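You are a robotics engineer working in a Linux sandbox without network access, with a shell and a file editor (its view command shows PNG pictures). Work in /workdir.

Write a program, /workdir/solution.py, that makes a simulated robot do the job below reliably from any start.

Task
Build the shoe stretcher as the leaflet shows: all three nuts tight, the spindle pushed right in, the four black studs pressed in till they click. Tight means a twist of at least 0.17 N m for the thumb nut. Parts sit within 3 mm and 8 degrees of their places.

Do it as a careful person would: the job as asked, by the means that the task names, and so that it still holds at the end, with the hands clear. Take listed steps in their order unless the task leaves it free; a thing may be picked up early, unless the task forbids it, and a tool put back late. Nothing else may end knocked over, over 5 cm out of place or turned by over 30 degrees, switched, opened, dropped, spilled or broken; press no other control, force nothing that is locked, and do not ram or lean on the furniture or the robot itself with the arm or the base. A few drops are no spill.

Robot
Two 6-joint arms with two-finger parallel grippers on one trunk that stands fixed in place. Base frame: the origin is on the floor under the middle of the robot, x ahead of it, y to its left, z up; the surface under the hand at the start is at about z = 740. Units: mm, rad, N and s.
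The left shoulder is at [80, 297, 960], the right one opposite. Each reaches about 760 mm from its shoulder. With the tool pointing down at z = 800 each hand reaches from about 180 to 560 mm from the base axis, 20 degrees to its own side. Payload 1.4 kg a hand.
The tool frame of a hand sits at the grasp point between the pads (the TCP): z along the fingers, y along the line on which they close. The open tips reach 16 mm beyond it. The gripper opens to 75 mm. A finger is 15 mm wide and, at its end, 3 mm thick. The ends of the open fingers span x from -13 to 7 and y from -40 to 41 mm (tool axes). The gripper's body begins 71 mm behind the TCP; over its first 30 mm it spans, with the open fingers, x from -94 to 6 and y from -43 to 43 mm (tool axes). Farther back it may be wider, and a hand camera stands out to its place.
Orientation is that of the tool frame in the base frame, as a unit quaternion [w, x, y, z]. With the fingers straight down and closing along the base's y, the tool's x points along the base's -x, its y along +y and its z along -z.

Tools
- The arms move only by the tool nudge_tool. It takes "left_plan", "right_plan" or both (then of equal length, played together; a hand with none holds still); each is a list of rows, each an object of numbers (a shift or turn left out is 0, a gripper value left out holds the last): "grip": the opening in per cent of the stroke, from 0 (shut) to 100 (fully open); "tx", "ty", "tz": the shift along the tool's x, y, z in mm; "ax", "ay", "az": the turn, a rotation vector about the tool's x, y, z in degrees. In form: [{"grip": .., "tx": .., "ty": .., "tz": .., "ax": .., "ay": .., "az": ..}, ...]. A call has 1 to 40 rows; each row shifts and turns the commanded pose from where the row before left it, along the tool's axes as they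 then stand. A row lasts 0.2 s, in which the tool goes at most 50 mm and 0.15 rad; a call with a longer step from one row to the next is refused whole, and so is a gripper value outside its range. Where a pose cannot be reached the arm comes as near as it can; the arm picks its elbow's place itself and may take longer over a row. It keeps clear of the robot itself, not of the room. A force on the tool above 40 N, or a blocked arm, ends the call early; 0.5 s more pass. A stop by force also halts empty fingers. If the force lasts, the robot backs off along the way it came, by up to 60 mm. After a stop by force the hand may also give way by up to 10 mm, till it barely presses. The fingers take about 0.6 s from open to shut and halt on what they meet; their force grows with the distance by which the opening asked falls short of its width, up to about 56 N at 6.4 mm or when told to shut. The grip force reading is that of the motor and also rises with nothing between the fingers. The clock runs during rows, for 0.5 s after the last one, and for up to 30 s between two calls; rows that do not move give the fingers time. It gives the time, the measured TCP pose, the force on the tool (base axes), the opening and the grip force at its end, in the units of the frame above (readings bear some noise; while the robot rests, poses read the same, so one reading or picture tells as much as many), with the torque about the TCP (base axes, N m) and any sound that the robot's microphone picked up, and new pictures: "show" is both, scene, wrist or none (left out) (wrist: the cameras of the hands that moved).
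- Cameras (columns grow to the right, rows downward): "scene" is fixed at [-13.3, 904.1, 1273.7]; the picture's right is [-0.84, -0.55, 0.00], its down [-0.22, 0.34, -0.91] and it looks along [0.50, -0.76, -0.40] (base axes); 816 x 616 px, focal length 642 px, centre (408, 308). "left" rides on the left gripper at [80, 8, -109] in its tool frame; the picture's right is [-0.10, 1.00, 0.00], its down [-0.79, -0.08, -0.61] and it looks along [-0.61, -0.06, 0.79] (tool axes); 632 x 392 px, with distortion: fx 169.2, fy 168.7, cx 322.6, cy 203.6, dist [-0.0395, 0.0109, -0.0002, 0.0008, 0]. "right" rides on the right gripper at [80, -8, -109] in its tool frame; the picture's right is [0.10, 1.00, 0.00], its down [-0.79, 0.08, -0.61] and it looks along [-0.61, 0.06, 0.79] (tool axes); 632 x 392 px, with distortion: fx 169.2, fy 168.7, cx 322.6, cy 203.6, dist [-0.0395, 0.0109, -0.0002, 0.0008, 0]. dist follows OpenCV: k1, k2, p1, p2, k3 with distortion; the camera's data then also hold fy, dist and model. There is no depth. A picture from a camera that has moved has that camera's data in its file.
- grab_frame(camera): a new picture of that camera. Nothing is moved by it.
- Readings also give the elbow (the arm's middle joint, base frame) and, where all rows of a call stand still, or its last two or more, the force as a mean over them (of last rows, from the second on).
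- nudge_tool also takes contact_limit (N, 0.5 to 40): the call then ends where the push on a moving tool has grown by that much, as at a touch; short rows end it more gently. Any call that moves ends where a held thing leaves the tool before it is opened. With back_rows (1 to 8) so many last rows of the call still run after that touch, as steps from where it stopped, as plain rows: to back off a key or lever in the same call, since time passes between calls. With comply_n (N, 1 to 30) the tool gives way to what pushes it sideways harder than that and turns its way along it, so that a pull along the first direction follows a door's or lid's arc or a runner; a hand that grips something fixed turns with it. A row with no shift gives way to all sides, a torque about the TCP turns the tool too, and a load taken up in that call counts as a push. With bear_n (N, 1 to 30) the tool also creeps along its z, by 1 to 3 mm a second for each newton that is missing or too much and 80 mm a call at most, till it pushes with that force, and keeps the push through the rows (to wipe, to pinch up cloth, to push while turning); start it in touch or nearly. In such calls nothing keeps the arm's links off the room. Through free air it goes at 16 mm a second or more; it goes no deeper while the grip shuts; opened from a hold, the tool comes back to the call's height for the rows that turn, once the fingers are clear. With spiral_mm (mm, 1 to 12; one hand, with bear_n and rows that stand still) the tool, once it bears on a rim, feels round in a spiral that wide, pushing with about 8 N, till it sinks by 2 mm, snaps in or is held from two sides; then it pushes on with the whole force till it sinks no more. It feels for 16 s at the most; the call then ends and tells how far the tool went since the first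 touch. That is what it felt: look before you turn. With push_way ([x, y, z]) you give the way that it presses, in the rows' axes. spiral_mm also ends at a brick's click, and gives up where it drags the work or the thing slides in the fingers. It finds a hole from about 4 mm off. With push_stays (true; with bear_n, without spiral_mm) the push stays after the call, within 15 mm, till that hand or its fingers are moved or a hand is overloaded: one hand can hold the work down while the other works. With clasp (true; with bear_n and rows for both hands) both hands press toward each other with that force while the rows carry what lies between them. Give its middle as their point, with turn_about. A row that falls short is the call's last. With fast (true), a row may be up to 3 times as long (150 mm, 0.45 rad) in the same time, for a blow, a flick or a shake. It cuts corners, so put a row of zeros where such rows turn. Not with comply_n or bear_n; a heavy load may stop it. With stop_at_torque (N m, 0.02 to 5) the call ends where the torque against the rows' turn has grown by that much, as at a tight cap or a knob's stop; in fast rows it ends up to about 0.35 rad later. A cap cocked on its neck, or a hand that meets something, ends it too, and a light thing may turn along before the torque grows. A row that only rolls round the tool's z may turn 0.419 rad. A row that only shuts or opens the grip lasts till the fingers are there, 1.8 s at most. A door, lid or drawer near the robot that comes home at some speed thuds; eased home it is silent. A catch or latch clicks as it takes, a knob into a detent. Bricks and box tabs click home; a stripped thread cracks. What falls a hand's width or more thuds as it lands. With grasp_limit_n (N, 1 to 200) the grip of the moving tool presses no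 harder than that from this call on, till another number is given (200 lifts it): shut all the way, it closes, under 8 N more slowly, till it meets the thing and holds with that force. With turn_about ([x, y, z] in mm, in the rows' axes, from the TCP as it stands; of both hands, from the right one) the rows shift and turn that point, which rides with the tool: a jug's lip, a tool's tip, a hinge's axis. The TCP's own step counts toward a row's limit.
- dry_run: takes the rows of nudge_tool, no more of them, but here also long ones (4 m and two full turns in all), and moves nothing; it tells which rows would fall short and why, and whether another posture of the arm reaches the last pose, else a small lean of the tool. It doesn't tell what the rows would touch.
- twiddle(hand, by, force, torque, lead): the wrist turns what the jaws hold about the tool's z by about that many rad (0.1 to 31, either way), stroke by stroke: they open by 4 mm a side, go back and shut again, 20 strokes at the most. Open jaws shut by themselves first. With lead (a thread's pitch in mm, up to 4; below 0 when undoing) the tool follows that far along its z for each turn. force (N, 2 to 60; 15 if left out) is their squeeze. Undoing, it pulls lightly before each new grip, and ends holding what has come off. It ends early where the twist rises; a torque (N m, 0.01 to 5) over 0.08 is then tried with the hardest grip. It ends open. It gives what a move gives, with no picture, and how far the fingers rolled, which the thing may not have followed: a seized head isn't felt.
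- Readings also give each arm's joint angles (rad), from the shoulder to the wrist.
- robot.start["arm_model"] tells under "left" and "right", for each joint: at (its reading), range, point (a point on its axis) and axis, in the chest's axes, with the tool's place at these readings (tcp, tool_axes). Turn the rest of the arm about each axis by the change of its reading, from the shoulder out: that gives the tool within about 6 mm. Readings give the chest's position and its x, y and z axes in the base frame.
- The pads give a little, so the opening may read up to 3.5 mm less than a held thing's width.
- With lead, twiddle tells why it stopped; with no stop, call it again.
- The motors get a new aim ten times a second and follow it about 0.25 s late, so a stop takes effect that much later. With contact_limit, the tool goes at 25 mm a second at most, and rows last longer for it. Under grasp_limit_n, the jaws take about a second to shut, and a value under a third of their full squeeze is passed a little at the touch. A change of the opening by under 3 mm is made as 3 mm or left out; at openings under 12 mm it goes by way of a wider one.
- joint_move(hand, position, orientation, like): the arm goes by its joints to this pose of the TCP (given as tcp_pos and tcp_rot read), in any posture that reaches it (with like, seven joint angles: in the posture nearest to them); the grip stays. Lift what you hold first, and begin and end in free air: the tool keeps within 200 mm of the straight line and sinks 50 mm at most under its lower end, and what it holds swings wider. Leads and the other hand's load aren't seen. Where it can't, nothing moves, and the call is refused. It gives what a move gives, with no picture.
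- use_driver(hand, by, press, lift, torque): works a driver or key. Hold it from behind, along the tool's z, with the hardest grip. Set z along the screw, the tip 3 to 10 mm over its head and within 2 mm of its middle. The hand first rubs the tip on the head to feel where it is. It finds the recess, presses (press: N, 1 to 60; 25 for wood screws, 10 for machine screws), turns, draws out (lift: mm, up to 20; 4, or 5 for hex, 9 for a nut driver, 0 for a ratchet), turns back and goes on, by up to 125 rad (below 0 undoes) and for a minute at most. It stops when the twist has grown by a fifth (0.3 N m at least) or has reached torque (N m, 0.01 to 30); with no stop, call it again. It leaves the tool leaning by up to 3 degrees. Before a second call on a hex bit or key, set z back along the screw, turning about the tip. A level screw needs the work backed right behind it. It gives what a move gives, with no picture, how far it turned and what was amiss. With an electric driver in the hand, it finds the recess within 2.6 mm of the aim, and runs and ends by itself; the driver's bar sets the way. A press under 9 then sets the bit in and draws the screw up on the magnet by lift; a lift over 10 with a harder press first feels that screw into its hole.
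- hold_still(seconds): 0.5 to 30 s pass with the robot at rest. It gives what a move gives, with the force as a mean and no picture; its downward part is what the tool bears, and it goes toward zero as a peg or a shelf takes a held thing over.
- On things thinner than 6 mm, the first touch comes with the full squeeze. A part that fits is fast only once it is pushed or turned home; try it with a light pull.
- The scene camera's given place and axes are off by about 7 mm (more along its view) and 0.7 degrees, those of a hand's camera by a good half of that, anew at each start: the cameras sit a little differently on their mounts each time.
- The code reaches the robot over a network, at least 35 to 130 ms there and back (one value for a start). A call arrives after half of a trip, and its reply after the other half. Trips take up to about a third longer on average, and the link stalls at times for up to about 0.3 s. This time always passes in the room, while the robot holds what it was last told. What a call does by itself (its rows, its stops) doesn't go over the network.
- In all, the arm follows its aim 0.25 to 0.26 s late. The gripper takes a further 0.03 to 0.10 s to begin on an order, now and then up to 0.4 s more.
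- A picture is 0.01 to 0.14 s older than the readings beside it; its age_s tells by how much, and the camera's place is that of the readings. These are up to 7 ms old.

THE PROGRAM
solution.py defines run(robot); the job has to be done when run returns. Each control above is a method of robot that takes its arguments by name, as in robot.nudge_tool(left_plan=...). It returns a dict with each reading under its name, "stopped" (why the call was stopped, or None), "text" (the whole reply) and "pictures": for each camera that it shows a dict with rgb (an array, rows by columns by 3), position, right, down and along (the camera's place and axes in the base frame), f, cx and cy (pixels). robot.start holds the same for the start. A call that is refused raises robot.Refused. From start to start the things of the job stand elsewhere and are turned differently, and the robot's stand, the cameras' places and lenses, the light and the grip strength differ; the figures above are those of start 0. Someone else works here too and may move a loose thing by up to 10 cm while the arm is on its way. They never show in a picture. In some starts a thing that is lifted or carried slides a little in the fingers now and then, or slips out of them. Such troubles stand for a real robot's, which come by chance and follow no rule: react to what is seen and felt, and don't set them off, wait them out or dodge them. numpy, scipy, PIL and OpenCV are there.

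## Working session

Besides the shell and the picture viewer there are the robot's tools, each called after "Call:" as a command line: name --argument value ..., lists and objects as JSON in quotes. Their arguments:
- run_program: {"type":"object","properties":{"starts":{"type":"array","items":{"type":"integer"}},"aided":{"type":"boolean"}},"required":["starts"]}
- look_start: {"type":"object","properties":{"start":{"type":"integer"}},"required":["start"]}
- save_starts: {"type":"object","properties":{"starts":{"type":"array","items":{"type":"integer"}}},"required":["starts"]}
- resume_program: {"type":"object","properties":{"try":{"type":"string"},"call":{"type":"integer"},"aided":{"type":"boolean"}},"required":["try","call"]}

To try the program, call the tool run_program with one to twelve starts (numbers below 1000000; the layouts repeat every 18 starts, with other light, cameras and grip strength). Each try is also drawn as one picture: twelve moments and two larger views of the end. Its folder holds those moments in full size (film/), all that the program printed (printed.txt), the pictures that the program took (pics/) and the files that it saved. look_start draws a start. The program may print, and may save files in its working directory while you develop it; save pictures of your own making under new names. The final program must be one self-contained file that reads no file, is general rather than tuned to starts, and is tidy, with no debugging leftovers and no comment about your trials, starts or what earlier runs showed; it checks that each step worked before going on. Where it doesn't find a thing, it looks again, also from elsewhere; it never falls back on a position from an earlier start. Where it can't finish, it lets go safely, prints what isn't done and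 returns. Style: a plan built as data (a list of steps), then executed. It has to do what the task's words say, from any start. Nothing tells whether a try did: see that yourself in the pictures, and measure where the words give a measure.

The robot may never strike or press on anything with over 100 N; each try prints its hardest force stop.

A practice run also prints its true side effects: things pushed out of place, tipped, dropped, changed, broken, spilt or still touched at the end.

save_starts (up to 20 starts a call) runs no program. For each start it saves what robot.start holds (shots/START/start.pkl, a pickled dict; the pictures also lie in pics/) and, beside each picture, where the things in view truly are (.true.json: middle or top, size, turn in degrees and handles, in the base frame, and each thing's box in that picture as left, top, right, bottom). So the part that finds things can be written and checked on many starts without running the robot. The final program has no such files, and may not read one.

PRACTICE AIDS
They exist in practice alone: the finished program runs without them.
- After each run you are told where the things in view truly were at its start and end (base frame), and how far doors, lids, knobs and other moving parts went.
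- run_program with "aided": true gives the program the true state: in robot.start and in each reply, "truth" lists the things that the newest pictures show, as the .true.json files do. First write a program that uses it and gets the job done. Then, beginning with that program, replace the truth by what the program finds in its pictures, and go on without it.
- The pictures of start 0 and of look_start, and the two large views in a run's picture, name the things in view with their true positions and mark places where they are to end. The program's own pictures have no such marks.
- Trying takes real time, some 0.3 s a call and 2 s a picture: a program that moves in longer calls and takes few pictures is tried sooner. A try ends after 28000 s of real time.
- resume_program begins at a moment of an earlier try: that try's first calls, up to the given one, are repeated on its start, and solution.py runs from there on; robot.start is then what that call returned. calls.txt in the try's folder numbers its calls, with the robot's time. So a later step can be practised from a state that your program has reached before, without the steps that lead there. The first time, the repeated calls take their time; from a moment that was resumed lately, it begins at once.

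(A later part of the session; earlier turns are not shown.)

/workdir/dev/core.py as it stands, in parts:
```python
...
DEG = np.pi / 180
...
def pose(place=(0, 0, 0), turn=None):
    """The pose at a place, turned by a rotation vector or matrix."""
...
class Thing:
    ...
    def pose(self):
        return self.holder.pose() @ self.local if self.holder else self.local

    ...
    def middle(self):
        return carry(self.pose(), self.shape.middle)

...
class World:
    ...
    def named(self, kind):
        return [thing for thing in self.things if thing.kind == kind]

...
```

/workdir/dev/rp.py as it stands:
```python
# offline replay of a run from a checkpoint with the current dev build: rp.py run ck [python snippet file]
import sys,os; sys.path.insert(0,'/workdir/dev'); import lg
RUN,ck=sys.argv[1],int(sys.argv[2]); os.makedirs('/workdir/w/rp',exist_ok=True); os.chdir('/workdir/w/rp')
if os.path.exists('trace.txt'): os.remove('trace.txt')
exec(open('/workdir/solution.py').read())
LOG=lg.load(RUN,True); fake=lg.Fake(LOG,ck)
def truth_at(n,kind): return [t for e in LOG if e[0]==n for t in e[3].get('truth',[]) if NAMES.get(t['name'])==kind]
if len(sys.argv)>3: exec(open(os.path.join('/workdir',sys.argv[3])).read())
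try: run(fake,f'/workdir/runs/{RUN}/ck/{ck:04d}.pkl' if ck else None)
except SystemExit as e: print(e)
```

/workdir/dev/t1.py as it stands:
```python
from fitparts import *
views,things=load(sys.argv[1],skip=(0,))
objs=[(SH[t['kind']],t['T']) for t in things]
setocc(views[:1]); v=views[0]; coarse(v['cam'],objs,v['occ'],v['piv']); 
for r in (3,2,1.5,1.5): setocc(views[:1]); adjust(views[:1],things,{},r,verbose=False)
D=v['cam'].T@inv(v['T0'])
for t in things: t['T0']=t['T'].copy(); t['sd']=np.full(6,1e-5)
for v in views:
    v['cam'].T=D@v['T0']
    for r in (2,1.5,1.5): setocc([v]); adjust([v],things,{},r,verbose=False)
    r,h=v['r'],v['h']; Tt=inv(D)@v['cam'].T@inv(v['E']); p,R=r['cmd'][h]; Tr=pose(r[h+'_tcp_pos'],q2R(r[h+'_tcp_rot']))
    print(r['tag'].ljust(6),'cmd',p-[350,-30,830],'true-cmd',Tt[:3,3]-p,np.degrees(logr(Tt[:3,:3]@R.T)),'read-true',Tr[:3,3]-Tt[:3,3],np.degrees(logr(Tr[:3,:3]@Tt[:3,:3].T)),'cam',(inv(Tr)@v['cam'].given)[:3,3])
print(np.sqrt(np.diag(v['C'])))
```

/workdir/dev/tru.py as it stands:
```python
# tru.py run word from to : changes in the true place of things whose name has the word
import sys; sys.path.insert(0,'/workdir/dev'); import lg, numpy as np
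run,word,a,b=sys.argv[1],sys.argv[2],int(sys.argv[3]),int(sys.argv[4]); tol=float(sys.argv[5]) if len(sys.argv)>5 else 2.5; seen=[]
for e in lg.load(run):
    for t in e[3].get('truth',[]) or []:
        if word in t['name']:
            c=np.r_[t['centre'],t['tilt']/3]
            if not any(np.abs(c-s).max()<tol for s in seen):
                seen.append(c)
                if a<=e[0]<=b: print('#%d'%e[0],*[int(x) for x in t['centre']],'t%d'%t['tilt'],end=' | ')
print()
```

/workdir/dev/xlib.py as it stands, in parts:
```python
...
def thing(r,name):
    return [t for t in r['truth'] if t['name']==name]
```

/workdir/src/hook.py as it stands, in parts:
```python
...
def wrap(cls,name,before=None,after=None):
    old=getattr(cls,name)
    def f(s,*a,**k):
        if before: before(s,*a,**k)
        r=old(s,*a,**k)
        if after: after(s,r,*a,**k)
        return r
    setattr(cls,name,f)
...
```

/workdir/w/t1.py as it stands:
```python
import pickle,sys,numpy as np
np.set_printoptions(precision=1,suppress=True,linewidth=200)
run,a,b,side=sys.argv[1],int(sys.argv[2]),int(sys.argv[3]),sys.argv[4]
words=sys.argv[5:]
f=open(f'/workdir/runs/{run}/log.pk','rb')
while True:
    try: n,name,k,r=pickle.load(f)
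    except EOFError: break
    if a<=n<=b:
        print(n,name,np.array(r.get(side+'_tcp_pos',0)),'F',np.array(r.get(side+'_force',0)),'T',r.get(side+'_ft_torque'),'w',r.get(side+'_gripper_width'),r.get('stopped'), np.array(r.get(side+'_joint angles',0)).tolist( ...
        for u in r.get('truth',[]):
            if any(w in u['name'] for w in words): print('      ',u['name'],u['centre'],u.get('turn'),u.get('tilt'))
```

```bash
cd /workdir/src; cat p4_world.py
```

```text
# ---------------------------------------------------------------- what is known

def on_table(T, degrees, mm):
    """The covariance, in the axes of T, of sliding and turning on a level surface."""
    M = np.kron(np.eye(2), T[:3, :3].T)
    return M @ scatter((0.02, 0.02, degrees), (mm, mm, 0.03)) @ M.T


class Thing:
    """A part or fixture. Its holder is a hand, the frame or, on the table, None."""

    def __init__(self, world, kind, T, doubt, holder=None):
        self.world, self.kind, self.shape = world, kind, SHAPES[kind]
        self.slot = world.spare.pop() if world.spare else world.reserve(6)
        self.score, self.credit, self.nearest = 0.0, 0.0, np.inf
        self.place(T, doubt, holder)
        world.things.append(self)

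    def place(self, T, doubt, holder=None):
        self.holder, self.local = holder, inverse(holder.pose()) @ T if holder else T
        self.world.doubt[self.slot, :] = self.world.doubt[:, self.slot] = 0
        self.unsettle(doubt)

    def unsettle(self, doubt):
        self.world.doubt[self.slot, self.slot] += doubt

    def pose(self):
        return self.holder.pose() @ self.local if self.holder else self.local

    def riders(self):
        return [thing for thing in self.world.things if thing.holder is self]

    def load(self):
        return [(rider.kind, rider.local) for rider in self.riders()]

    def middle(self):
        return carry(self.pose(), self.shape.middle)

    def sway(self):
        """How the thing moves with each unknown of the world."""
        J = self.holder.sway() if self.holder else np.zeros((6, len(self.world.doubt)))
        J[:, self.slot] += twist_map(self.pose())
        return J

    def play(self, degrees, mm):
        """The covariance of the ways in which it may have been moved."""
        if isinstance(self.holder, Arm):
            return scatter(degrees, mm / 2)
        return scatter(degrees / 4, mm / 4) if self.holder else on_table(self.pose(), degrees, mm)


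class Arm:
    """An arm's readings, and the calibration that turns them into the true pose of its tool."""

    SPREAD = np.r_[[1.2 * DEG] * 5, 2.5 * DEG, [2.0] * 3, [0.25 * DEG] * 3, [1.0] * 3, np.array([0.1, 0.3, 0.4]) * DEG]
    SAG_JOINTS, SAG = (1, 3, 4), np.array([0.06, 0.45, 0.85]) * DEG
    SLACK = scatter(0.13, 0.45)

    def __init__(self, world, name):
        self.world, self.name, self.side = world, name, SIDES[name]
        self.slot, self.slack = world.reserve(len(self.SPREAD)), world.reserve(6)
        world.doubt[self.slot, self.slot] = np.diag(self.SPREAD ** 2)
        world.doubt[self.slack, self.slack] = self.SLACK
        self.reading, self.opening, self.mount, self.tone, self.known = None, 75.0, None, None, None

    def read(self, reply):
        w, x, y, z = reply[f"{self.name}_tcp_rot"]
        reading = pose(reply[f"{self.name}_tcp_pos"], Rotation.from_quat([x, y, z, w]).as_matrix())
        if self.reading is not None:
            mm, degrees = gap_between(self.reading, reading)
            keep, world = np.exp(-0.15 * np.sqrt(mm + 3 * degrees)), self.world
            world.errors[self.slack] *= keep
            world.doubt[self.slack, :] *= keep
            world.doubt[:, self.slack] *= keep
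            world.doubt[self.slack, self.slack] += (1 - keep ** 2) * self.SLACK
        self.reading, self.opening, self.known = reading, reply[f"{self.name}_gripper_width"], None
        self.force = np.array(reply[f"{self.name}_force"], float)
        self.torque = np.array(reply[f"{self.name}_ft_torque"], float)

    def _terms(self, q):
        """The stand's pose, the joints' errors, the tool's offset and the levers of the hand's weight."""
        errors, frames = self.world.errors[self.slot], arm_chain(self.side, q)
        tilt = np.r_[self.world.errors[self.world.tilt], 0]
        stand = shift(*errors[6:9]) @ spin(tilt, 1 / DEG, arm_base(0))
        weight = carry(frames[5], -70 * Z)
        levers = np.array([np.cross(Z, weight - frames[j][:3, 3]) @ frames[j][:3, int(j < 4)] / 100
                           for j in self.SAG_JOINTS])
        offsets = errors[:6].copy()
        offsets[list(self.SAG_JOINTS)] += levers * (self.SAG + errors[15:])
        return stand, offsets, nudge(errors[9:15] + self.world.errors[self.slack]), levers

    def pose(self):
        if self.known is None:
            q = arm_joints(self.side, self.reading)
            stand, offsets, tool, levers = self._terms(q)
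            frames = [stand @ F for F in arm_chain(self.side, q + offsets)]
            T, J = frames[6] @ tool, np.zeros((6, len(self.world.doubt)))
            joints = np.array([twist_map(F)[:, axis] for F, axis in zip(frames, JOINT_AXES)]).T
            J[:, self.world.tilt] = twist_map(pose(arm_base(0)))[:, :2]
            J[:, self.slot] = np.c_[joints, np.eye(6)[:, 3:], twist_map(T), joints[:, self.SAG_JOINTS] * levers]
            J[:, self.slack] = twist_map(T)
            self.known = T, J
        return self.known[0]

    def pose_for(self, reading):
        """Where the tool truly is when the arm reads so."""
        q = arm_joints(self.side, reading)
        stand, offsets, tool, _ = self._terms(q)
        return stand @ arm_chain(self.side, q + offsets)[6] @ tool

    def play(self, mm):
        """The covariance of the tool's own error when a thing is seen so far off its place."""
        return scatter(0.03 * mm, 0.3 * mm)

    def sway(self):
        self.pose()
        return self.known[1].copy()

    def joints_for(self, tools):
        """Roughly what the joints read when the tool truly is at each of these poses."""
        stand, offsets, tool, _ = self._terms(np.array([0, 0.6, 1.7, 0.85, 0, 0]))
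        return arm_joints(self.side, inverse(stand) @ tools @ inverse(tool)) - offsets

    def reading_for(self, T, force=(0, 0, 0)):
        """The command under which the tool truly is at T, while its soft joints let it push with a force."""
        stand, offsets, tool, _ = self._terms(arm_joints(self.side, T))
        q = arm_joints(self.side, inverse(stand) @ T @ inverse(tool), 0.25) - offsets
        *frames, end = arm_chain(self.side, q)
        torques = [np.cross(end[:3, 3] - F[:3, 3], force) @ F[:3, axis] for F, axis in zip(frames, JOINT_AXES)]
        return arm_chain(self.side, q + torques / STIFFNESS)[6]

    def bodies(self, T=None):
        T = self.pose() if T is None else T
        return [(FINGERS[s], T @ shift(y=s * self.opening / 2)) for s in FINGERS] + [(PALM, T)]

    def find_mount(self, picture):
        """Where the camera sits on the hand, from the outline of the open fingers."""
        view = View(picture)
        view.pose = inverse(self.reading) @ view.pose
        level = np.log(view.image).mean(2)
        view.colours = np.dstack([level < np.median(level[330:380, 300:350]) + 0.45] * HOLE).astype(np.float32)
        *fingers, palm = self.bodies(np.eye(4))
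        both = Shape([(carry(T, corners), BLACK) for shape, T in fingers for corners in shape.corners], crease=179)
        lever = twist_map(view.pose)
        doubt = lever @ scatter(0.25, 3.5) @ lever.T
        T = view.search(view.outline(both, np.eye(4), [palm]), np.eye(4), doubt)
        self.mount = inverse(view.refine(both, T, doubt, [palm], (3, 2, 1.5, 1.5))) @ view.pose


class World:
    """A Kalman filter over the errors of both arms and the poses of all things."""

    MATCH, FIND = 0.5, 0.55

    def __init__(self):
        self.errors, self.doubt, self.spare = np.zeros(0), np.zeros((0, 0)), []
        self.arms, self.things, self.loads, self.lost, self.clicked = [], [], dict(HOLDERS), [], False
        self.tilt = self.reserve(2)
        self.doubt[self.tilt, self.tilt] = np.eye(2) * DEG ** 2

    def reserve(self, count):
        self.errors, self.doubt = np.pad(self.errors, (0, count)), np.pad(self.doubt, (0, count))
        for arm in self.arms:
            arm.known = None
        return slice(len(self.errors) - count, len(self.errors))

    def named(self, kind):
        return [thing for thing in self.things if thing.kind == kind]

    def forget(self, thing):
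        if thing.kind in HOLDERS and len(self.named(thing.kind)) == 1:
            self.loads[thing.kind] = thing.load()
        for rider in thing.riders():
            self.forget(rider)
        self.things.remove(thing)
        self.spare.append(thing.slot)

    def lose(self, thing):
        """Forgets a thing, and notes where to look for it."""
        self.lost.append(thing.middle())
        self.forget(thing)

    def bodies(self, but=None):
        return [(thing.shape, thing.pose()) for thing in self.things if not but or but not in (thing, thing.holder)]

    def screens(self, but=None):
        return [body for arm in self.arms for body in arm.bodies()] + self.bodies(but)

    def view(self, arm, picture):
        view = View(picture)
        view.pose = arm.pose() @ arm.mount
        if arm.tone is None:
            arm.tone = view.table_tone()
        view.sort_colours(arm.tone)
        return view

    def track(self, arm, view, thing, plays=(3, 10)):
        """Fits a thing to a picture and learns from it. True: seen; False: not there; None: out of sight."""
        T, screens, shape = thing.pose(), self.screens(thing), thing.shape.laden(thing.load())
        outline = view.outline(shape, T, screens)
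        if outline.rim.sum() < 12:
            return None
        J = twist_map(inverse(T)) @ (thing.sway() - arm.sway())
        M, best = twist_map(inverse(T) @ arm.pose()), (-1, 0, T, 0)
        for play, search in [(0, False), (0, True)] + [(play, True) for play in plays]:
            doubt = 2 * J @ self.doubt @ J.T + scatter(0.15, 0.2)
            doubt += (thing.play(play, play) + M @ arm.play(play) @ M.T) * bool(play)
            found = view.refine(shape, view.search(outline, T, doubt) if search else T, doubt, screens)
            fitted = view.outline(shape, found, screens)
            odds = 0.35 + 0.6 * np.exp(-0.5 * norm(np.divide(gap_between(T, found), (4, 6))) ** 2) if search else 1
            if odds * view.support(fitted) > best[0]:
                best = (odds * view.support(fitted), view.agreement(fitted), found, play)
            if best[1] > self.MATCH + 0.2:
                break
        _, thing.score, found, play = best
        if thing.score < self.MATCH:
            return False
        if play:
            thing.unsettle(thing.play(play, play))
            self.doubt[arm.slack, arm.slack] += arm.play(play) * (thing.holder is not arm)
        self.learn_laden(arm, view, thing, found)
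        return True

    def choose(self, arm, view, thing, poses, doubt, least=MATCH):
        """Puts a thing at the first of the poses, or at one that the picture bears out clearly better; False if none."""
        screens, shape = self.screens(thing), thing.shape.laden(thing.load())
        fits = [view.refine(shape, view.search(view.outline(shape, T, screens), T, doubt, 4, 150), doubt, screens)
                for T in poses]
        outlines = [view.outline(shape, T, screens) for T in fits]
        best = int(np.argmax([view.support(outline) * (0.8 if k else 1) for k, outline in enumerate(outlines)]))
        thing.score = view.agreement(outlines[best])
        if thing.score > least:
            thing.place(poses[best], doubt, thing.holder)
            self.learn_laden(arm, view, thing, fits[best])
        return thing.score > least

    def learn_laden(self, arm, view, thing, found):
        """Learns from a thing and from the best seen of those that ride on it."""
        if not thing.riders():
            return self.learn(arm, view, thing, found)
        moved, fits = found @ inverse(thing.pose()), []
        for member in [thing, *thing.riders()]:
            screens = [body for a in self.arms for body in a.bodies()]
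            screens += [(t.shape, moved @ t.pose() if thing in (t, t.holder) else t.pose())
                        for t in self.things if t is not member]
            T = view.refine(member.shape, moved @ member.pose(), scatter(0.4, 0.5), screens, (1.5, 1.5))
            outline = view.outline(member.shape, T, screens)
            if view.agreement(outline) > self.MATCH:
                fits.append((-outline.rim.sum(), len(fits), member, inverse(view.pose) @ T))
        for _, _, member, seen in sorted(fits)[:4]:
            self.learn(arm, view, member, view.pose @ seen)

    def learn(self, arm, view, thing, found):
        """Takes in that the picture shows a thing at the pose found."""
        T, shape = thing.pose(), thing.shape
        J = twist_map(inverse(T)) @ (thing.sway() - arm.sway())
        pixel = norm(T[:3, 3] - view.pose[:3, 3]) / view.focal[0]
        screens = self.screens(thing) + [(rider.shape, found @ rider.local) for rider in thing.riders()]
        H, g = view.evidence(view.outline(shape, found, screens), 1.5, found)
        soften = np.linalg.inv(np.eye(6) + H @ scatter(0.2 * pixel / shape.radius / DEG, 0.1 * pixel))
        H, g = soften @ H, soften @ (g + H @ move_of(inverse(T) @ found))
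        expected = J @ self.doubt @ J.T
        gain = np.linalg.inv(np.eye(6) + H @ expected)
        if (gain @ g) @ expected @ (gain @ g) > 30:
            thing.unsettle(thing.play(3, 3))
            gain = np.linalg.inv(np.eye(6) + H @ J @ self.doubt @ J.T)
        reach = self.doubt @ J.T
        self.doubt -= reach @ gain @ H @ reach.T
        self.doubt = (self.doubt + self.doubt.T) / 2
        change = reach @ gain @ g
        self.errors += change
        for other in self.things:
            other.local = other.local @ nudge(change[other.slot])
        for other in self.arms:
            other.known = None
        view.pose = arm.pose() @ arm.mount

    def observe(self, arm, view, kinds, fallen=False, area=None):
        """Follows the known things in a picture, corrects those of these kinds that were mistaken, adds new ones."""
        def distance(T):
            return norm(T[:3, 3] - view.pose[:3, 3])

        def rate(thing, score):
            thing.credit = 0.7 * thing.credit + (score - 0.42) * min(1.5, 300 / distance(thing.pose()))
            if score > self.FIND:
                thing.nearest = min(thing.nearest, distance(thing.pose()))

        for thing in sorted(self.things, key=lambda t: distance(t.pose()) / t.shape.radius):
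            thing.score = 0.0
            if thing.kind in LOOKS and distance(thing.pose()) < 600 and not thing.holder:
                seen = self.track(arm, view, thing, ())
                if seen or (seen is False and view.share_shown(thing.shape, thing.pose(), self.screens(thing)) > 0.8):
                    rate(thing, thing.score)
        open_to_doubt = [t for t in self.things if t.kind in kinds and not t.holder and (
            t.score < self.MATCH or (t.kind not in HOLDERS and distance(t.pose()) < 1.1 * t.nearest))]
        settled = [t for t in self.things if t not in open_to_doubt and t.holder not in open_to_doubt]
        for score, kind, guess, found, doubt in list(self.discover(arm, view, kinds, settled, fallen, area)):
            shape = SHAPES[kind]
            rivals = [t for t in open_to_doubt if t in self.things and norm(t.middle() - carry(found, shape.middle)) < 22]
            same = [t for t in rivals if t.kind == kind and t.score > self.MATCH
                    and gap_between(shape.alike(found, t.pose()), t.pose())[1] < 15]
            if same or any(score < t.score + 0.04 or (distance(found) > 1.3 * t.nearest and t.credit > score - 0.42)
                           for t in rivals):
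                continue
            for rival in rivals:
                self.forget(rival)
            thing = Thing(self, kind, guess, on_table(guess, 30, 50) + doubt)
            for load, place in self.loads.get(kind, ()):
                Thing(self, load, guess @ place, scatter(0.5, 0.6), thing)
            self.learn(arm, view, thing, found)
            rate(thing, score)
        for kind in kinds:
            ranked = sorted(self.named(kind), key=lambda t: (not t.holder, -t.credit))
            for k, thing in enumerate(ranked):
                if not thing.holder and (k >= COUNTS[kind] or thing.credit < -0.15):
                    self.forget(thing)

    def discover(self, arm, view, kinds, settled, fallen=False, area=None):
        """What the picture shows of these kinds besides the settled things: score, kind, guess, fit and doubt."""
        shapes, finds = {kind: SHAPES[kind].laden(self.loads.get(kind)) for kind in kinds}, []
        for colour in sorted({LOOKS[kind].colour for kind in kinds}):
            beneath = [t for t in settled if fallen and t.kind in HOLDERS and LOOKS[t.kind].colour != colour]
            floors = [(t.shape, t.pose()) for t in beneath]
            screens = [body for a in self.arms for body in a.bodies()] + finds
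            screens += [(t.shape, t.pose()) for t in settled if t not in beneath]
            floor, heights = view.covered(floors), relief(floors)
            akin = {WOOD: (BRASS, 0.9), BRASS: (WOOD, 0.75), BLUE: (WOOD, bool(self.loads["frame"]))}.get(colour, (0, 0))
            field = view.colours[..., colour] + akin[1] * view.colours[..., akin[0]] * (1 - floor)
            field = 2 * field - 1 + sum(view.colours[..., c] for c in (BLACK, RED) if c != colour)
            for _ in range(2):
                free, before = 1 - view.covered(screens), len(screens)
                batches = [[("link", T) for T in view.hole_pairs(free, area)]] if colour == STEEL else (
                    [(kind, T) for kind, shape in shapes.items() if LOOKS[kind].colour == colour
                     for T in view.best_guesses(LOOKS[kind], shape, fallen, field * free, blob)]
                    for blob in view.blobs(colour, free, floor, area))
                for guesses in batches:
                    guesses = [(kind, view.raised(shapes[kind], T, heights)) for kind, T in guesses]
                    for doubt in (scatter(0.15, 0.2), scatter(5, 1.5))[:1 + fallen]:
                        fits = [(*self.try_out(arm, view, shapes[kind], T, doubt, screens), kind, T) for kind, T in guesses]
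                        score, T, kind, guess = max(fits, key=lambda fit: fit[0], default=(0, 0, 0, 0))
                        if score > self.FIND and all(norm(S[:3, 3] - T[:3, 3]) > 18 for _, S in screens):
                            screens.append((shapes[kind], T))
                            finds.append(screens[-1])
                            yield score, kind, guess, T, doubt
                            break
                if len(screens) == before:
                    break

    def try_out(self, arm, view, shape, guess, doubt, screens):
        J = twist_map(inverse(guess)) @ arm.sway()
        doubt = doubt + J @ self.doubt @ J.T + on_table(guess, 5, 0.03 * shape.radius + 2)
        T = view.refine(shape, view.search(view.outline(shape, guess, screens), guess, doubt, 4, 150), doubt, screens)
        score = view.agreement(view.outline(shape, T, screens))
        return score * min(1, view.share_shown(shape, T, screens) + 0.3), T
```

```bash
cd /workdir; export OMP_NUM_THREADS=1 OPENBLAS_NUM_THREADS=1
cat > w/s1.py <<'EOF'
def _l(w,r,arm,view,thing,found):
    if thing.kind in('nut','frame') and arm.load:
        n=arm.load
        print('#',arm.robot.n,thing.kind,'hand',arm.pose()[:3,3],'nutlocal',n.local[:3,3],'tilt',np.degrees(np.arccos(abs(n.local[2,2]))).round(1),'mid',n.middle(),'frame',w.named('frame')[0].pose()[:3,3], 'sd',np.sqrt(np.diag(w.doubt[n.slot,n.slot]))/np.repeat([DEG,1],3))
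    if arm.robot.n>299: raise SystemExit
wrap(World,'learn',after=_l)
EOF
VIEWS=1 python dev/rp.py 027_start20 283 w/s1.py; sed -i 's/>299/>277/' w/s1.py;  VIEWS=1 python dev/rp.py 027_start23 261 w/s1.py; python - <<'EOF'
import cv2,numpy as np
ims=[cv2.resize(cv2.imread(f'/workdir/w/rp/v/{n:04d}.jpg')[300:480,540:760],None,fx=2.6,fy=2.6,interpolation=cv2.INTER_CUBIC) for n in (293,296,298,271,274,276)]
cv2.imwrite('/workdir/w/a.jpg',np.vstack([np.hstack(ims[:3]),np.hstack(ims[3:])]))
EOF
```

```text
# 293 frame hand [ 331.1 -204.9  777.5] nutlocal [-0.4  0.  18.9] tilt 0.0 mid [ 331.4 -204.9  765.4] frame [318.4  -5.1 740.1] sd [1.5 0.7 2.  0.7 0.9 0.7]
# 293 nut hand [ 331.3 -204.7  777.5] nutlocal [-0.4  0.  18.9] tilt 0.0 mid [ 331.6 -204.6  765.3] frame [318.5  -5.  740.1] sd [1.5 0.7 2.  0.7 0.9 0.7]
# 293 nut hand [ 331.7 -204.6  777.1] nutlocal [-0.4  0.  18.9] tilt 0.0 mid [ 332.  -204.5  765. ] frame [318.6  -5.  740.1] sd [1.5 0.7 2.  0.7 0.9 0.7]
# 293 nut hand [ 331.7 -204.6  777.1] nutlocal [-0.  -0.1 19.5] tilt 0.3 mid [ 331.6 -204.7  764.4] frame [318.6  -5.  740.1] sd [1.4 0.7 2.  0.5 0.4 0.6]
# 296 frame hand [298.7 -36.4 824.7] nutlocal [-0.  -0.1 19.5] tilt 0.3 mid [298.7 -36.3 812. ] frame [318.8  -4.8 740.1] sd [1.4 0.8 2.  0.5 0.5 0.6]
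# 296 nut hand [298.7 -36.3 824.7] nutlocal [-1.7  0.2 22.4] tilt 0.4 mid [297.1 -35.6 809.1] frame [318.8  -4.8 740.1] sd [ 5.4  4.5 10.2  2.   0.8  2. ]
# 298 frame hand [299.8 -35.  820.5] nutlocal [-1.7  0.2 22.4] tilt 0.4 mid [298.3 -34.2 805. ] frame [318.9  -4.9 740.1] sd [ 5.4  4.5 10.2  2.   0.9  2. ]
# 298 nut hand [299.8 -35.  820.5] nutlocal [-2.5  0.1 23.1] tilt 1.5 mid [297.7 -33.8 804.2] frame [318.9  -4.8 740.1] sd [ 4.1  3.3 10.2  1.3  0.6  1.4]

# 271 frame hand [ 307.8 -131.9  778.5] nutlocal [-0.9  0.  20.7] tilt 0.3 mid [ 308.7 -131.9  764.6] frame [410.   -0.9 740.1] sd [1.5 0.7 2.  0.7 0.9 0.7]
# 271 nut hand [ 308.  -131.6  778.3] nutlocal [-0.9  0.  20.7] tilt 0.3 mid [ 308.9 -131.6  764.4] frame [410.   -0.9 740.1] sd [1.5 0.7 2.  0.7 0.9 0.7]
# 271 nut hand [ 308.  -131.6  778.3] nutlocal [-0.9 -0.  21. ] tilt 0.5 mid [ 309.  -131.6  764. ] frame [410.   -0.9 740.1] sd [1.4 0.7 2.  0.5 0.4 0.6]
# 274 frame hand [386.7 -31.9 829.4] nutlocal [-0.9 -0.  21. ] tilt 0.5 mid [385.9 -31.2 815.1] frame [410.   -0.8 740.1] sd [1.4 0.8 2.  0.5 0.4 0.6]
# 274 nut hand [386.7 -31.9 829.3] nutlocal [-2.8  0.1 24. ] tilt 1.2 mid [384.4 -30.1 812.2] frame [410.   -0.7 740.1] sd [ 5.2  4.3 10.2  1.9  0.9  2. ]
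# 276 frame hand [386.6 -30.9 823. ] nutlocal [-2.8  0.1 24. ] tilt 1.2 mid [384.2 -29.2 805.9] frame [410.   -0.9 740.1] sd [ 5.2  4.3 10.2  2.   0.9  2. ]
# 276 nut hand [386.6 -30.9 823. ] nutlocal [-3.2  0.1 24.4] tilt 1.1 mid [383.9 -29.  805.5] frame [410.   -0.9 740.1] sd [ 3.9  3.  10.2  1.3  0.7  1.4]
```

View /workdir/w/a.jpg

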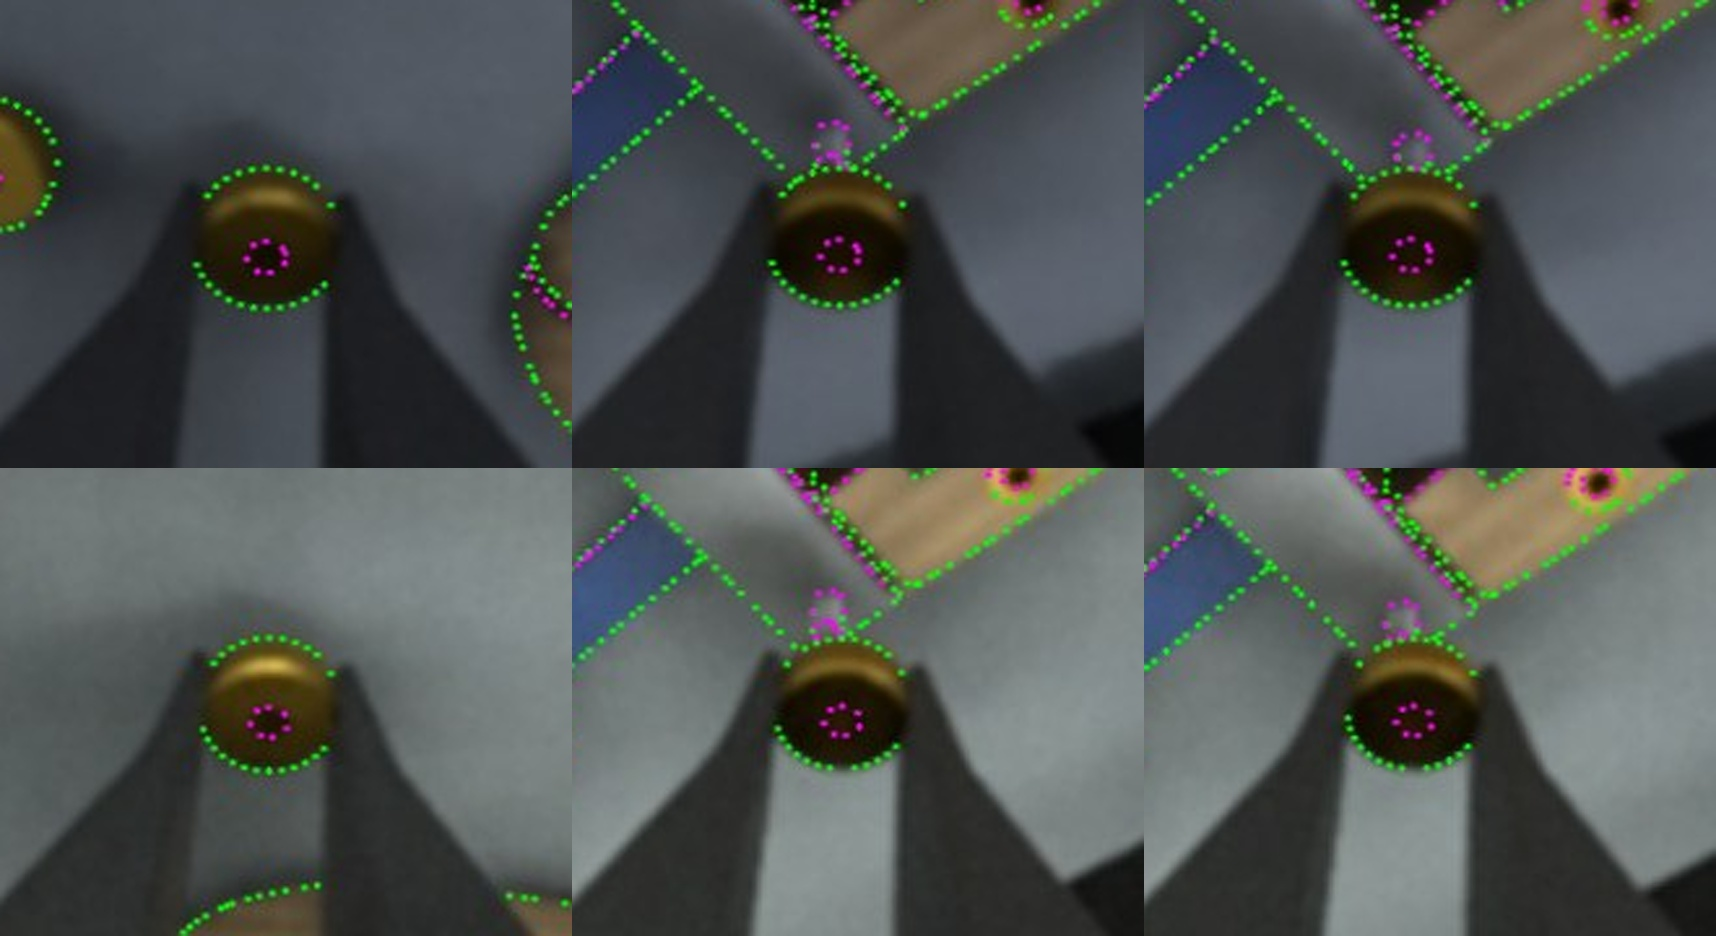

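```bash
cd /workdir/src; sed -n 1,200p p3_see.py | grep -n "def " ; awk '/def outline/,/def best_guesses|def blobs/' p3_see.py | head -130
```

```text
5:def sample(image, pixels):
10:def step_up(value, width):
28:    def __init__(self, picture):
38:    def pixels(self, seen):
46:    def project(self, points):
49:    def inside(self, pixels, margin=3):
52:    def ground(self, pixels, height=TABLE):
60:    def table_tone(self, known=None):
71:    def sort_colours(self, tone):
84:    def soft_colours(self, blur):
89:    def outline(self, shape, T, screens=(), spacing=1.5):
112:    def share_shown(self, shape, T, screens):
116:    def edges(self, outline, reach):
133:    def evidence(self, outline, reach, T):
146:    def agreement(self, outline):
156:    def support(self, outline):
160:    def search(self, outline, T, doubt, rounds=6, tries=250):
182:    def refine(self, shape, T, doubt, screens=(), reaches=(3, 2, 1.5)):
191:    def patches(self, shape, T):
197:    def covered(self, bodies):
    def outline(self, shape, T, screens=(), spacing=1.5):
        """The shape's edge points that no screen, a (shape, pose) pair, hides."""
        eye = self.pose[:3, 3]
        i, rim = shape.visible(carry(inverse(T), eye))
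        M = inverse(self.pose) @ T
        seen = carry(M, shape.points[i])
        pixels = self.pixels(seen)
        along = (self.pixels(seen + 0.2 * shape.tangents[i] @ M[:3, :3].T) - pixels) / 0.2
        normals = unit(along[:, ::-1] * [1, -1])
        outward = shape.face_b[i] + shape.face_a[i] * (shape.colour[i] != HOLE)[:, None]
        normals *= np.sign(((self.pixels(seen + 0.2 * outward @ M[:3, :3].T) - pixels) * normals).sum(1))[:, None]
        weight = shape.lengths[i] * norm(along) / spacing
        keep = (seen[:, 2] > 15) & self.inside(pixels) & (i * 0.618034 % 1 < weight)
        points, middle = carry(T, shape.points[i]), carry(T, shape.middle) - eye
        for screen, S in screens:
            other = carry(S, screen.middle) - eye
            cone = screen.radius / norm(other) + shape.radius / norm(middle)
            if keep.any() and (cone > 0.9 or norm(unit(other) - unit(middle)) < 1.3 * cone):
                back = inverse(S)
                keep[keep] = ~screen.hides(carry(back, eye), carry(back, points[keep]))
        return Outline(points[keep], pixels[keep], normals[keep], rim[keep], shape.colour[i[keep]],
                       np.clip(weight[keep], 1, 2))

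    def share_shown(self, shape, T, screens):
        share = self.outline(shape, T, screens).rim.sum() / max(self.outline(shape, T).rim.sum(), 1)
        return share * self.inside(self.project(carry(T, shape.probes))).mean()

    def edges(self, outline, reach):
        """For each outline point, how far off the picture's nearest edge is and how strong it is."""
        steps = np.arange(-reach - 1, reach + 1.01, 0.5)
        lines = outline.pixels[:, None] + steps[:, None] * outline.normals[:, None]
        aside = outline.normals[:, None, ::-1] * [0.7, -0.7]
        profile = sum(sample(self.image, lines + k * aside) for k in (-1, 0, 1))
        change = (profile[:, 2:] - profile[:, :-2]) / profile.mean(1, keepdims=True)
        level = change.mean(2, keepdims=True)
        slope = np.sqrt(level[..., 0] ** 2 + 1.5 * ((change - level) ** 2).sum(2))
        inner, steps = slope[:, 1:-1], steps[2:-2]
        peaks = (inner >= slope[:, 2:]) & (inner > slope[:, :-2])
        best = np.argmax(peaks * np.sqrt(inner) * np.exp(-0.5 * (steps / (0.8 * reach)) ** 2), axis=1)
        rows = np.arange(len(best))
        a, b, c = (slope[rows, best + k] for k in range(3))
        offset = steps[best] + 0.25 * (a - c) / np.minimum(a - 2 * b + c, -1e-6)
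        return np.clip(offset, -reach, reach), b * peaks.any(1)

    def evidence(self, outline, reach, T):
        """Normal equations for the small move, in the axes of T, that lays the outline on the edges."""
        if len(outline.points) < 6:
            return np.zeros((6, 6)), np.zeros(6)
        offset, strength = self.edges(outline, reach)
        seen = carry(inverse(self.pose), outline.points)
        axes = (inverse(self.pose) @ T)[:3, :3].T
        slide = ((self.pixels(seen + 0.01 * axes[:, None]) - outline.pixels) * outline.normals).sum(2).T / 0.01
        rows = np.c_[np.cross(carry(inverse(T), outline.points), slide), slide]
        weight = outline.weight * np.clip((strength - 0.03) / 0.12, 0, 1) / (1 + (offset / max(reach / 3, 0.5)) ** 2) ** 2
        weight *= np.where(outline.colour == STEEL, 1.2, 2.0) * min(1, 4 / np.sqrt(len(weight)))
        return rows.T @ (rows * weight[:, None]), rows.T @ (weight * offset)

    def agreement(self, outline):
        """From 0 to 1: how well edges and colours bear the outline out."""
        if outline.rim.sum() < 6:
            return 0.0
        offset, strength = self.edges(outline, 2)
        hit = np.clip((strength - 0.03) / 0.05, 0, 1) * np.exp(-0.5 * (offset / 0.55) ** 2)
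        spots = np.rint(outline.pixels - 1.3 * outline.normals).astype(int)[outline.rim]
        filled = self.colours[spots[:, 1], spots[:, 0], outline.colour[outline.rim]].mean()
        return float(np.average(hit, weights=outline.weight * np.where(outline.rim, 1, 0.5)) * min(1, filled / 0.5))

    def support(self, outline):
        """How much of the picture speaks for an outline."""
        return max(self.agreement(outline) - 0.15, 0) * outline.weight.sum()

    def search(self, outline, T, doubt, rounds=6, tries=250):
        """The pose near T that best fits the colours; doubt is a covariance of moves in the axes of T."""
        use = outline.rim & ((outline.colour != STEEL) | (outline.colour[outline.rim] == STEEL).all())
        if use.sum() < 6:
            return T
        points, normals, colour = carry(inverse(T), outline.points[use]), outline.normals[use], outline.colour[use]
        root, M = np.linalg.cholesky(doubt + 1e-10 * np.eye(6)), inverse(self.pose) @ T
        first = np.clip(np.sqrt(np.diag(doubt)[3:].max()) * self.focal[0] / norm(M[:3, 3]), 1, 6)
        mean, width, dice = np.zeros(6), np.ones(6), np.random.default_rng(0)
        for k in range(rounds):
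            blur = max(1, round(first * 0.65 ** k))
            draws = mean + dice.normal(size=(tries, 6)) * width
            moves = draws @ root.T
            moved = points @ Rotation.from_rotvec(moves[:, :3]).as_matrix().transpose(0, 2, 1) + moves[:, None, 3:]
            pixels, colours = self.pixels(carry(M, moved)), self.soft_colours(blur)
            spots = [np.clip(np.rint(pixels + s * blur * normals).astype(int), 0, self.size - 1) for s in (-1.2, 1.2)]
            within, without = (colours[p[..., 1], p[..., 0], colour] for p in spots)
            score = (within - without).mean(1) - 0.003 * (draws ** 2).sum(1)
            best = draws[np.argsort(-score)[:tries // 15]]
            mean, width = best.mean(0), 1.1 * best.std(0) + 0.1 * width
        return T @ nudge(root @ mean)

    def refine(self, shape, T, doubt, screens=(), reaches=(3, 2, 1.5)):
        """The pose near T that best fits the edges."""
        moved = np.zeros(6)
        for reach in reaches:
            H, g = self.evidence(self.outline(shape, T, screens), reach, T)
            step = np.linalg.solve(np.eye(6) + doubt @ H, doubt @ (g + H @ moved)) - moved
            T, moved = T @ nudge(step), moved + step
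        return T

    def patches(self, shape, T):
        """The convex pieces of the shape's silhouette, as corner pixels."""
        seen = [carry(inverse(self.pose) @ T, corners) for corners in shape.corners]
        seen = [points[points[:, 2] > 10] for points in seen]
        return [cv2.convexHull(self.pixels(points).astype(np.float32)) for points in seen if len(points) > 2]

    def covered(self, bodies):
        """The mask of the pixels that bodies cover."""
        return cv2.dilate(paint([patch for body in bodies for patch in self.patches(*body)], self.size), None)

    def chart(self, field, points):
        """The values of a picture's field at places in the room; 0 where they are out of view."""
        seen = carry(inverse(self.pose), points)
        pixels = self.pixels(seen)
        return sample(field, pixels) * (self.inside(pixels) & (seen[..., 2] > 0.35 * norm(seen)))

    def shadow(self, shape, T, height):
        """The convex pieces of the silhouette without its steel pins, cast from the eye onto a level plane."""
        eye = self.pose[:3, 3]
        rays = [carry(T, corners) - eye for corners, colour in zip(shape.corners, shape.colours)
                if colour != STEEL or set(shape.colours) == {STEEL}]
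        return [cv2.convexHull((eye + ray * (height - eye[2]) / np.minimum(ray[:, 2:], -1))[:, :2].astype(np.float32))
                for ray in rays]

    def guesses(self, shape, up, colour, field, blob):
        """Poses on the table in which the shape's silhouette fits a blob, each with its gain."""
        rest = shape.lying(up)
        centre = carry(rest, shape.body_centre(colour))
```

```bash
cd /workdir; cat dev/slips.py; cat dev/lg.py | head -40
```

```text
import sys,os,re; sys.path.insert(0,'/workdir/dev'); import lg, numpy as np
for run in sorted(os.listdir('/workdir/runs')):
    if run<sys.argv[1] or not os.path.exists(f'/workdir/runs/{run}/log.pk'): continue
    tr=open(f'/workdir/runs/{run}/trace.txt').read().split('\n')
    S=[i for i,l in enumerate(tr) if 'slipped out' in l]
    if not S: continue
    L={e[0]:e for e in lg.load(run)}
    for i in S:
        n=int(tr[i].split()[0][1:]); kind=tr[i].split('the ')[1].split(' slipped')[0]
        g=[l for l in tr[:i] if 'grasped' in l][-1].split()[0]; e=L[n]; h='left' if 'left_plan' in e[2] or e[2].get('hand')=='left' else 'right'
        later=[t for m in range(n,n+8) if m in L for t in L[m][3].get('truth',[]) if kind in t['name'] and np.linalg.norm(np.array(t['centre'])[:2]-e[3][h+'_tcp_pos'][:2])<170]
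        print(run,kind,'grasp',g,'slip',n,e[1],len(e[2].get(h+'_plan',[])),e[3][h+'_tcp_pos'],[(t['centre'],t['tilt']) for t in later[-1:]], 'left the tool' in e[3]['text'])
import pickle,cv2,numpy as np
def load(run,pics=False):
    out=[]
    with open(f'/workdir/runs/{run}/log.pk','rb') as f:
        while True:
            try: e=pickle.load(f)
            except EOFError: break
            if pics:
                for p in (e[3].get('pictures') or {}).values(): p['rgb']=cv2.imdecode(p['rgb'],-1)
            out.append(e)
    return out
class Fake:
    """replays logged replies in order, from after call n"""
    class Refused(Exception): pass
    def __init__(s,log,n=0):
        s.log=[e for e in log if e[0]>n]; s.replay=True; s.start=[e for e in log if e[0]<=n and 't' in e[3]][-1][3]
    def __getattr__(s,name):
        def f(**k):
            if not s.log: raise SystemExit('log ended')
            e=s.log.pop(0)
            if e[1]!=name: raise SystemExit(f'log diverges at {e[0]}: {e[1]} vs {name}')
            if 'refused' in e[3]: raise s.Refused(e[3]['refused'])
            return e[3]
        return f
```

```bash
cd /workdir/runs; echo "=== 32"; awk '/=== .*wedge 0/{p=1} /=== .*wedge 2/{p=0} p' 027_start32/trace.txt | cut -c1-170 | head -70; cd ..; python dev/tru.py 027_start32 wedge 100 170 0.9
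```

```text
=== 32
=== #97 t180 cpu45 fit the wedge 0
#97 plan wedge [399. 245. 740.] y-130 left [403. 250. 784.] z[-0.1 -0.1 -1. ] yaw50 skew0 w24 o48
#101  look l wedge:T0.81
#101  observe ['wedge'] False wedge0.81
#103  look l wedge:T0.82
#105  grasped wedge F[ 1. -0.  1.] Mz0.01 w23.0 lag[ 0.3  0.3 -1.5] off [0.7 0.3 0. ]
#107  look l wedge:T0.74 (dz1 tilt1/0)
#107  set_down wedge [400. 220. 740.] y60
#111  look l wedge:T0.71 (dz-0 tilt1/0)
#115  look l wedge:T0.80
#115 plan wedge [400. 219. 740.] y60 left [397. 215. 784.] z[ 0.  0. -1.] yaw60 skew0 w24 o48
#119  look l wedge:T0.83
#121  look l wedge:T0.83
#123  grasped wedge F[-0.  0.  1.] Mz0.03 w23.0 lag[ 0.2  0.6 -1.7] off [-0.4  0.4 -0.3]
#125  look l wedge:T0.75 (dz-0 tilt1/0)
#128  look l frame:T0.70 wedge:T0.59 (dz-0 tilt0/1)
#129     F[ 0. -1.  0.] Mz0.06 w23.0 lag[ 1.3  1.  -0.4] off [ 1.  -1.1 42.5] yaw-98
#130  look l frame:T0.74 wedge:T0.63 (dz-0 tilt1/1)
#131     F[-1.  1.  2.] Mz-0.03 w23.0 lag[-0.   0.3 -3.1] off [ 2.9 -2.3 35.9] yaw-99
#132     F[-4.  4.  0.] Mz-0.04 w23.0 lag[5.5 5.6 0.4] off [-2.4  3.2 29.7] yaw-98
#133     F[ 1. -2. -1.] Mz0.01 w23.0 lag[ 0.4 -0.3  1.3] off [-0.4  0.1 27.5] yaw-98
#134  look l frame:T0.70 wedge:T0.67 (dz0 tilt0/1)
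#135     F[1. 0. 1.] Mz0.03 w23.0 lag[-0.5 -0.2 -0.8] off [-0.5  0.8 12.1] yaw-98
#136     F[ 0. -0. -0.] Mz-0.02 w23.0 lag[-0.2  0.1 -0.7] off [-0.3  0.7  9.5] yaw-98
#138  left wedge False [0. 0. 0.] frame [351.  12. 740.] y-97
#141  look l frame:T0.72
#142   tip [0.4 0.6 2.4] F[ 1. -1.  5.] Mz0.01 w0.0 lag[ -1.7   0.6 -11.3]
#149  tapped wedge False
#149 SETBACK the wedge did not go right down
=== #149 t270 cpu53 fit the wedge 1
#154  look l frame:T0.71
#155   tip [0.4 0.2 2.7] F[ 2. -2.  6.] Mz0.00 w0.0 lag[ -0.7   1.8 -11.7]
#162  tapped wedge False
#162 SETBACK there is no way to bring the wedge
#105 392 250 760 t0 | #106 390 250 776 t0 | #108 392 250 778 t0 | #109 393 226 784 t0 | #110 393 226 775 t0 | #112 394 225 760 t0 | #123 393 225 760 t0 | #124 391 226 777 t0 | #127 335 -54 816 t1 | #128 335 -53 816 t1 | #129 336 -54 806 t1 | #131 337 -54 800 t7 | #132 340 -52 794 t1 | #133 339 -52 791 t1 | #135 339 -52 777 t1 | #136 339 -52 774 t1 | #137 339 -52 764 t0 | #143 339 -53 764 t0 | #145 340 -52 764 t2 | #146 338 -52 764 t2 | 
```

```bash
cd /workdir/runs; for s in 023_start* 027_start*; do echo -n "$s: "; awk '/^===/{k=$7; if($7=="right"||$7=="left"||$7=="rear"||$7=="front")k=$8} / tip /{match($0,/\[[^]]*\]/); split(substr($0,RSTART+1,RLENGTH-2),a," "); printf "%s %s", substr(k,1,2), a[3]} /tapped/{printf "%s ", substr($NF,1,1)}' $s/trace.txt | cut -c1-200; echo; done; cd ..; python w/t1.py 027_start32 140 149 left wedge | cut -c1-130
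```

```text
023_start22: we 1.2T be 1.1T li 0.9T 

023_start25: we -0.3T 

023_start26: we 0.2T be 0.5T li 3.1T st -6.5

023_start28: we 0.6T be 0.8T li -0.2T 

023_start29: we 1.2T be 0.8T li 0.6T 

023_start30: 
023_start31: we 0.3T be 0.1T li -0.1T 

023_start33: we 0.6T be 0.6T li -0.T nu 1.8T 

023_start34: we 1.5T be 1.1T li 0.9T 

023_start35: we 0.9T be 0.8T li 1.T st 2.7T 

027_start18: we 0.9T be 0.8T li 0.3T 

027_start19: we 0.4T be -0.T li -0.4T st 2.4T 

027_start20: we 1.9T be 1.7T li 3.8T 

027_start21: we 0.9T be 0.4T li 1.1T st 2.2T 

027_start23: we 1.3T be 1.5T li 0.T nu 3.8

027_start24: we 0.T be 0.3T li 0.2T st 2.3T 

027_start27: we 1.2T be 0.8T li 0.4T 

027_start32: we 2.4F we 2.7F 

027_start43: we 0.5T be 1.3T li 0.7T nu 0.8T 

027_start44: 
027_start48: we 0.1T be 0.5T li 0.7T 

027_start49: we 2.1T be 2.2T 

140 nudge_tool [341.7 -52.5 816.1] F [-0.1  0.8  0.7] T [0.03, -0.02, 0.02] w 0.0 None [0.967, 0.937, 0.0, 1.11, 1.094, 1.557, -0.
       wedge [339.0, -52.0, 764.0] None 0
141 grab_frame 0 F 0 T None w None None 0
       wedge [339.0, -52.0, 764.0] None 0
142 nudge_tool [341.  -52.6 801. ] F [ 1.1 -1.   5. ] T [0.01, 0.0, 0.01] w 0.0 None [0.969, 0.956, 0.0, 1.136, 1.051, 1.557, -0.8
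       wedge [339.0, -52.0, 764.0] None 0
143 nudge_tool [340.  -57.2 801.5] F [ 2.6 -1.6  3.9] T [0.11, 0.05, 0.0] w 0.0 None [0.972, 0.965, 0.0, 1.115, 1.058, 1.545, -0.8
       wedge [339.0, -53.0, 764.0] None 0
144 nudge_tool [341.  -48.2 801.4] F [-0.4 -0.9  3. ] T [-0.04, 0.01, -0.02] w 0.0 None [0.965, 0.963, 0.0, 1.126, 1.075, 1.564, -
       wedge [339.0, -52.0, 764.0] None 0
145 nudge_tool [343.3 -50.5 801.5] F [-2.4  3.3  3.3] T [0.02, 0.08, 0.02] w 0.0 None [0.965, 0.965, 0.0, 1.121, 1.066, 1.567, -0.
       wedge [340.0, -52.0, 764.0] None 2
146 nudge_tool [337.5 -50.8 801.8] F [ 3.4 -1.4  3.6] T [-0.01, -0.05, -0.03] w 0.0 None [0.972, 0.96, 0.0, 1.129, 1.072, 1.555, -
       wedge [338.0, -52.0, 764.0] None 2
147 nudge_tool [340.3 -51.2 801.1] F [-0.6 -0.7  4.3] T [-0.03, -0.01, 0.01] w 0.0 None [0.969, 0.967, 0.0, 1.121, 1.072, 1.56, -0
       wedge [339.0, -52.0, 764.0] None 0
148 nudge_tool [340.1 -51.1 801.2] F [-1.7  3.   1.6] T [-0.05, -0.07, -0.02] w 0.0 None [0.97, 0.963, 0.0, 1.126, 1.068, 1.56, -0
       wedge [339.0, -52.0, 764.0] None 0
149 nudge_tool [340.3 -49.5 827.2] F [-3.5  3.8 -1.2] T [-0.04, 0.02, 0.05] w 0.0 None [0.967, 0.932, 0.0, 1.079, 1.148, 1.559, -0
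       wedge [339.0, -52.0, 764.0] None 0
```

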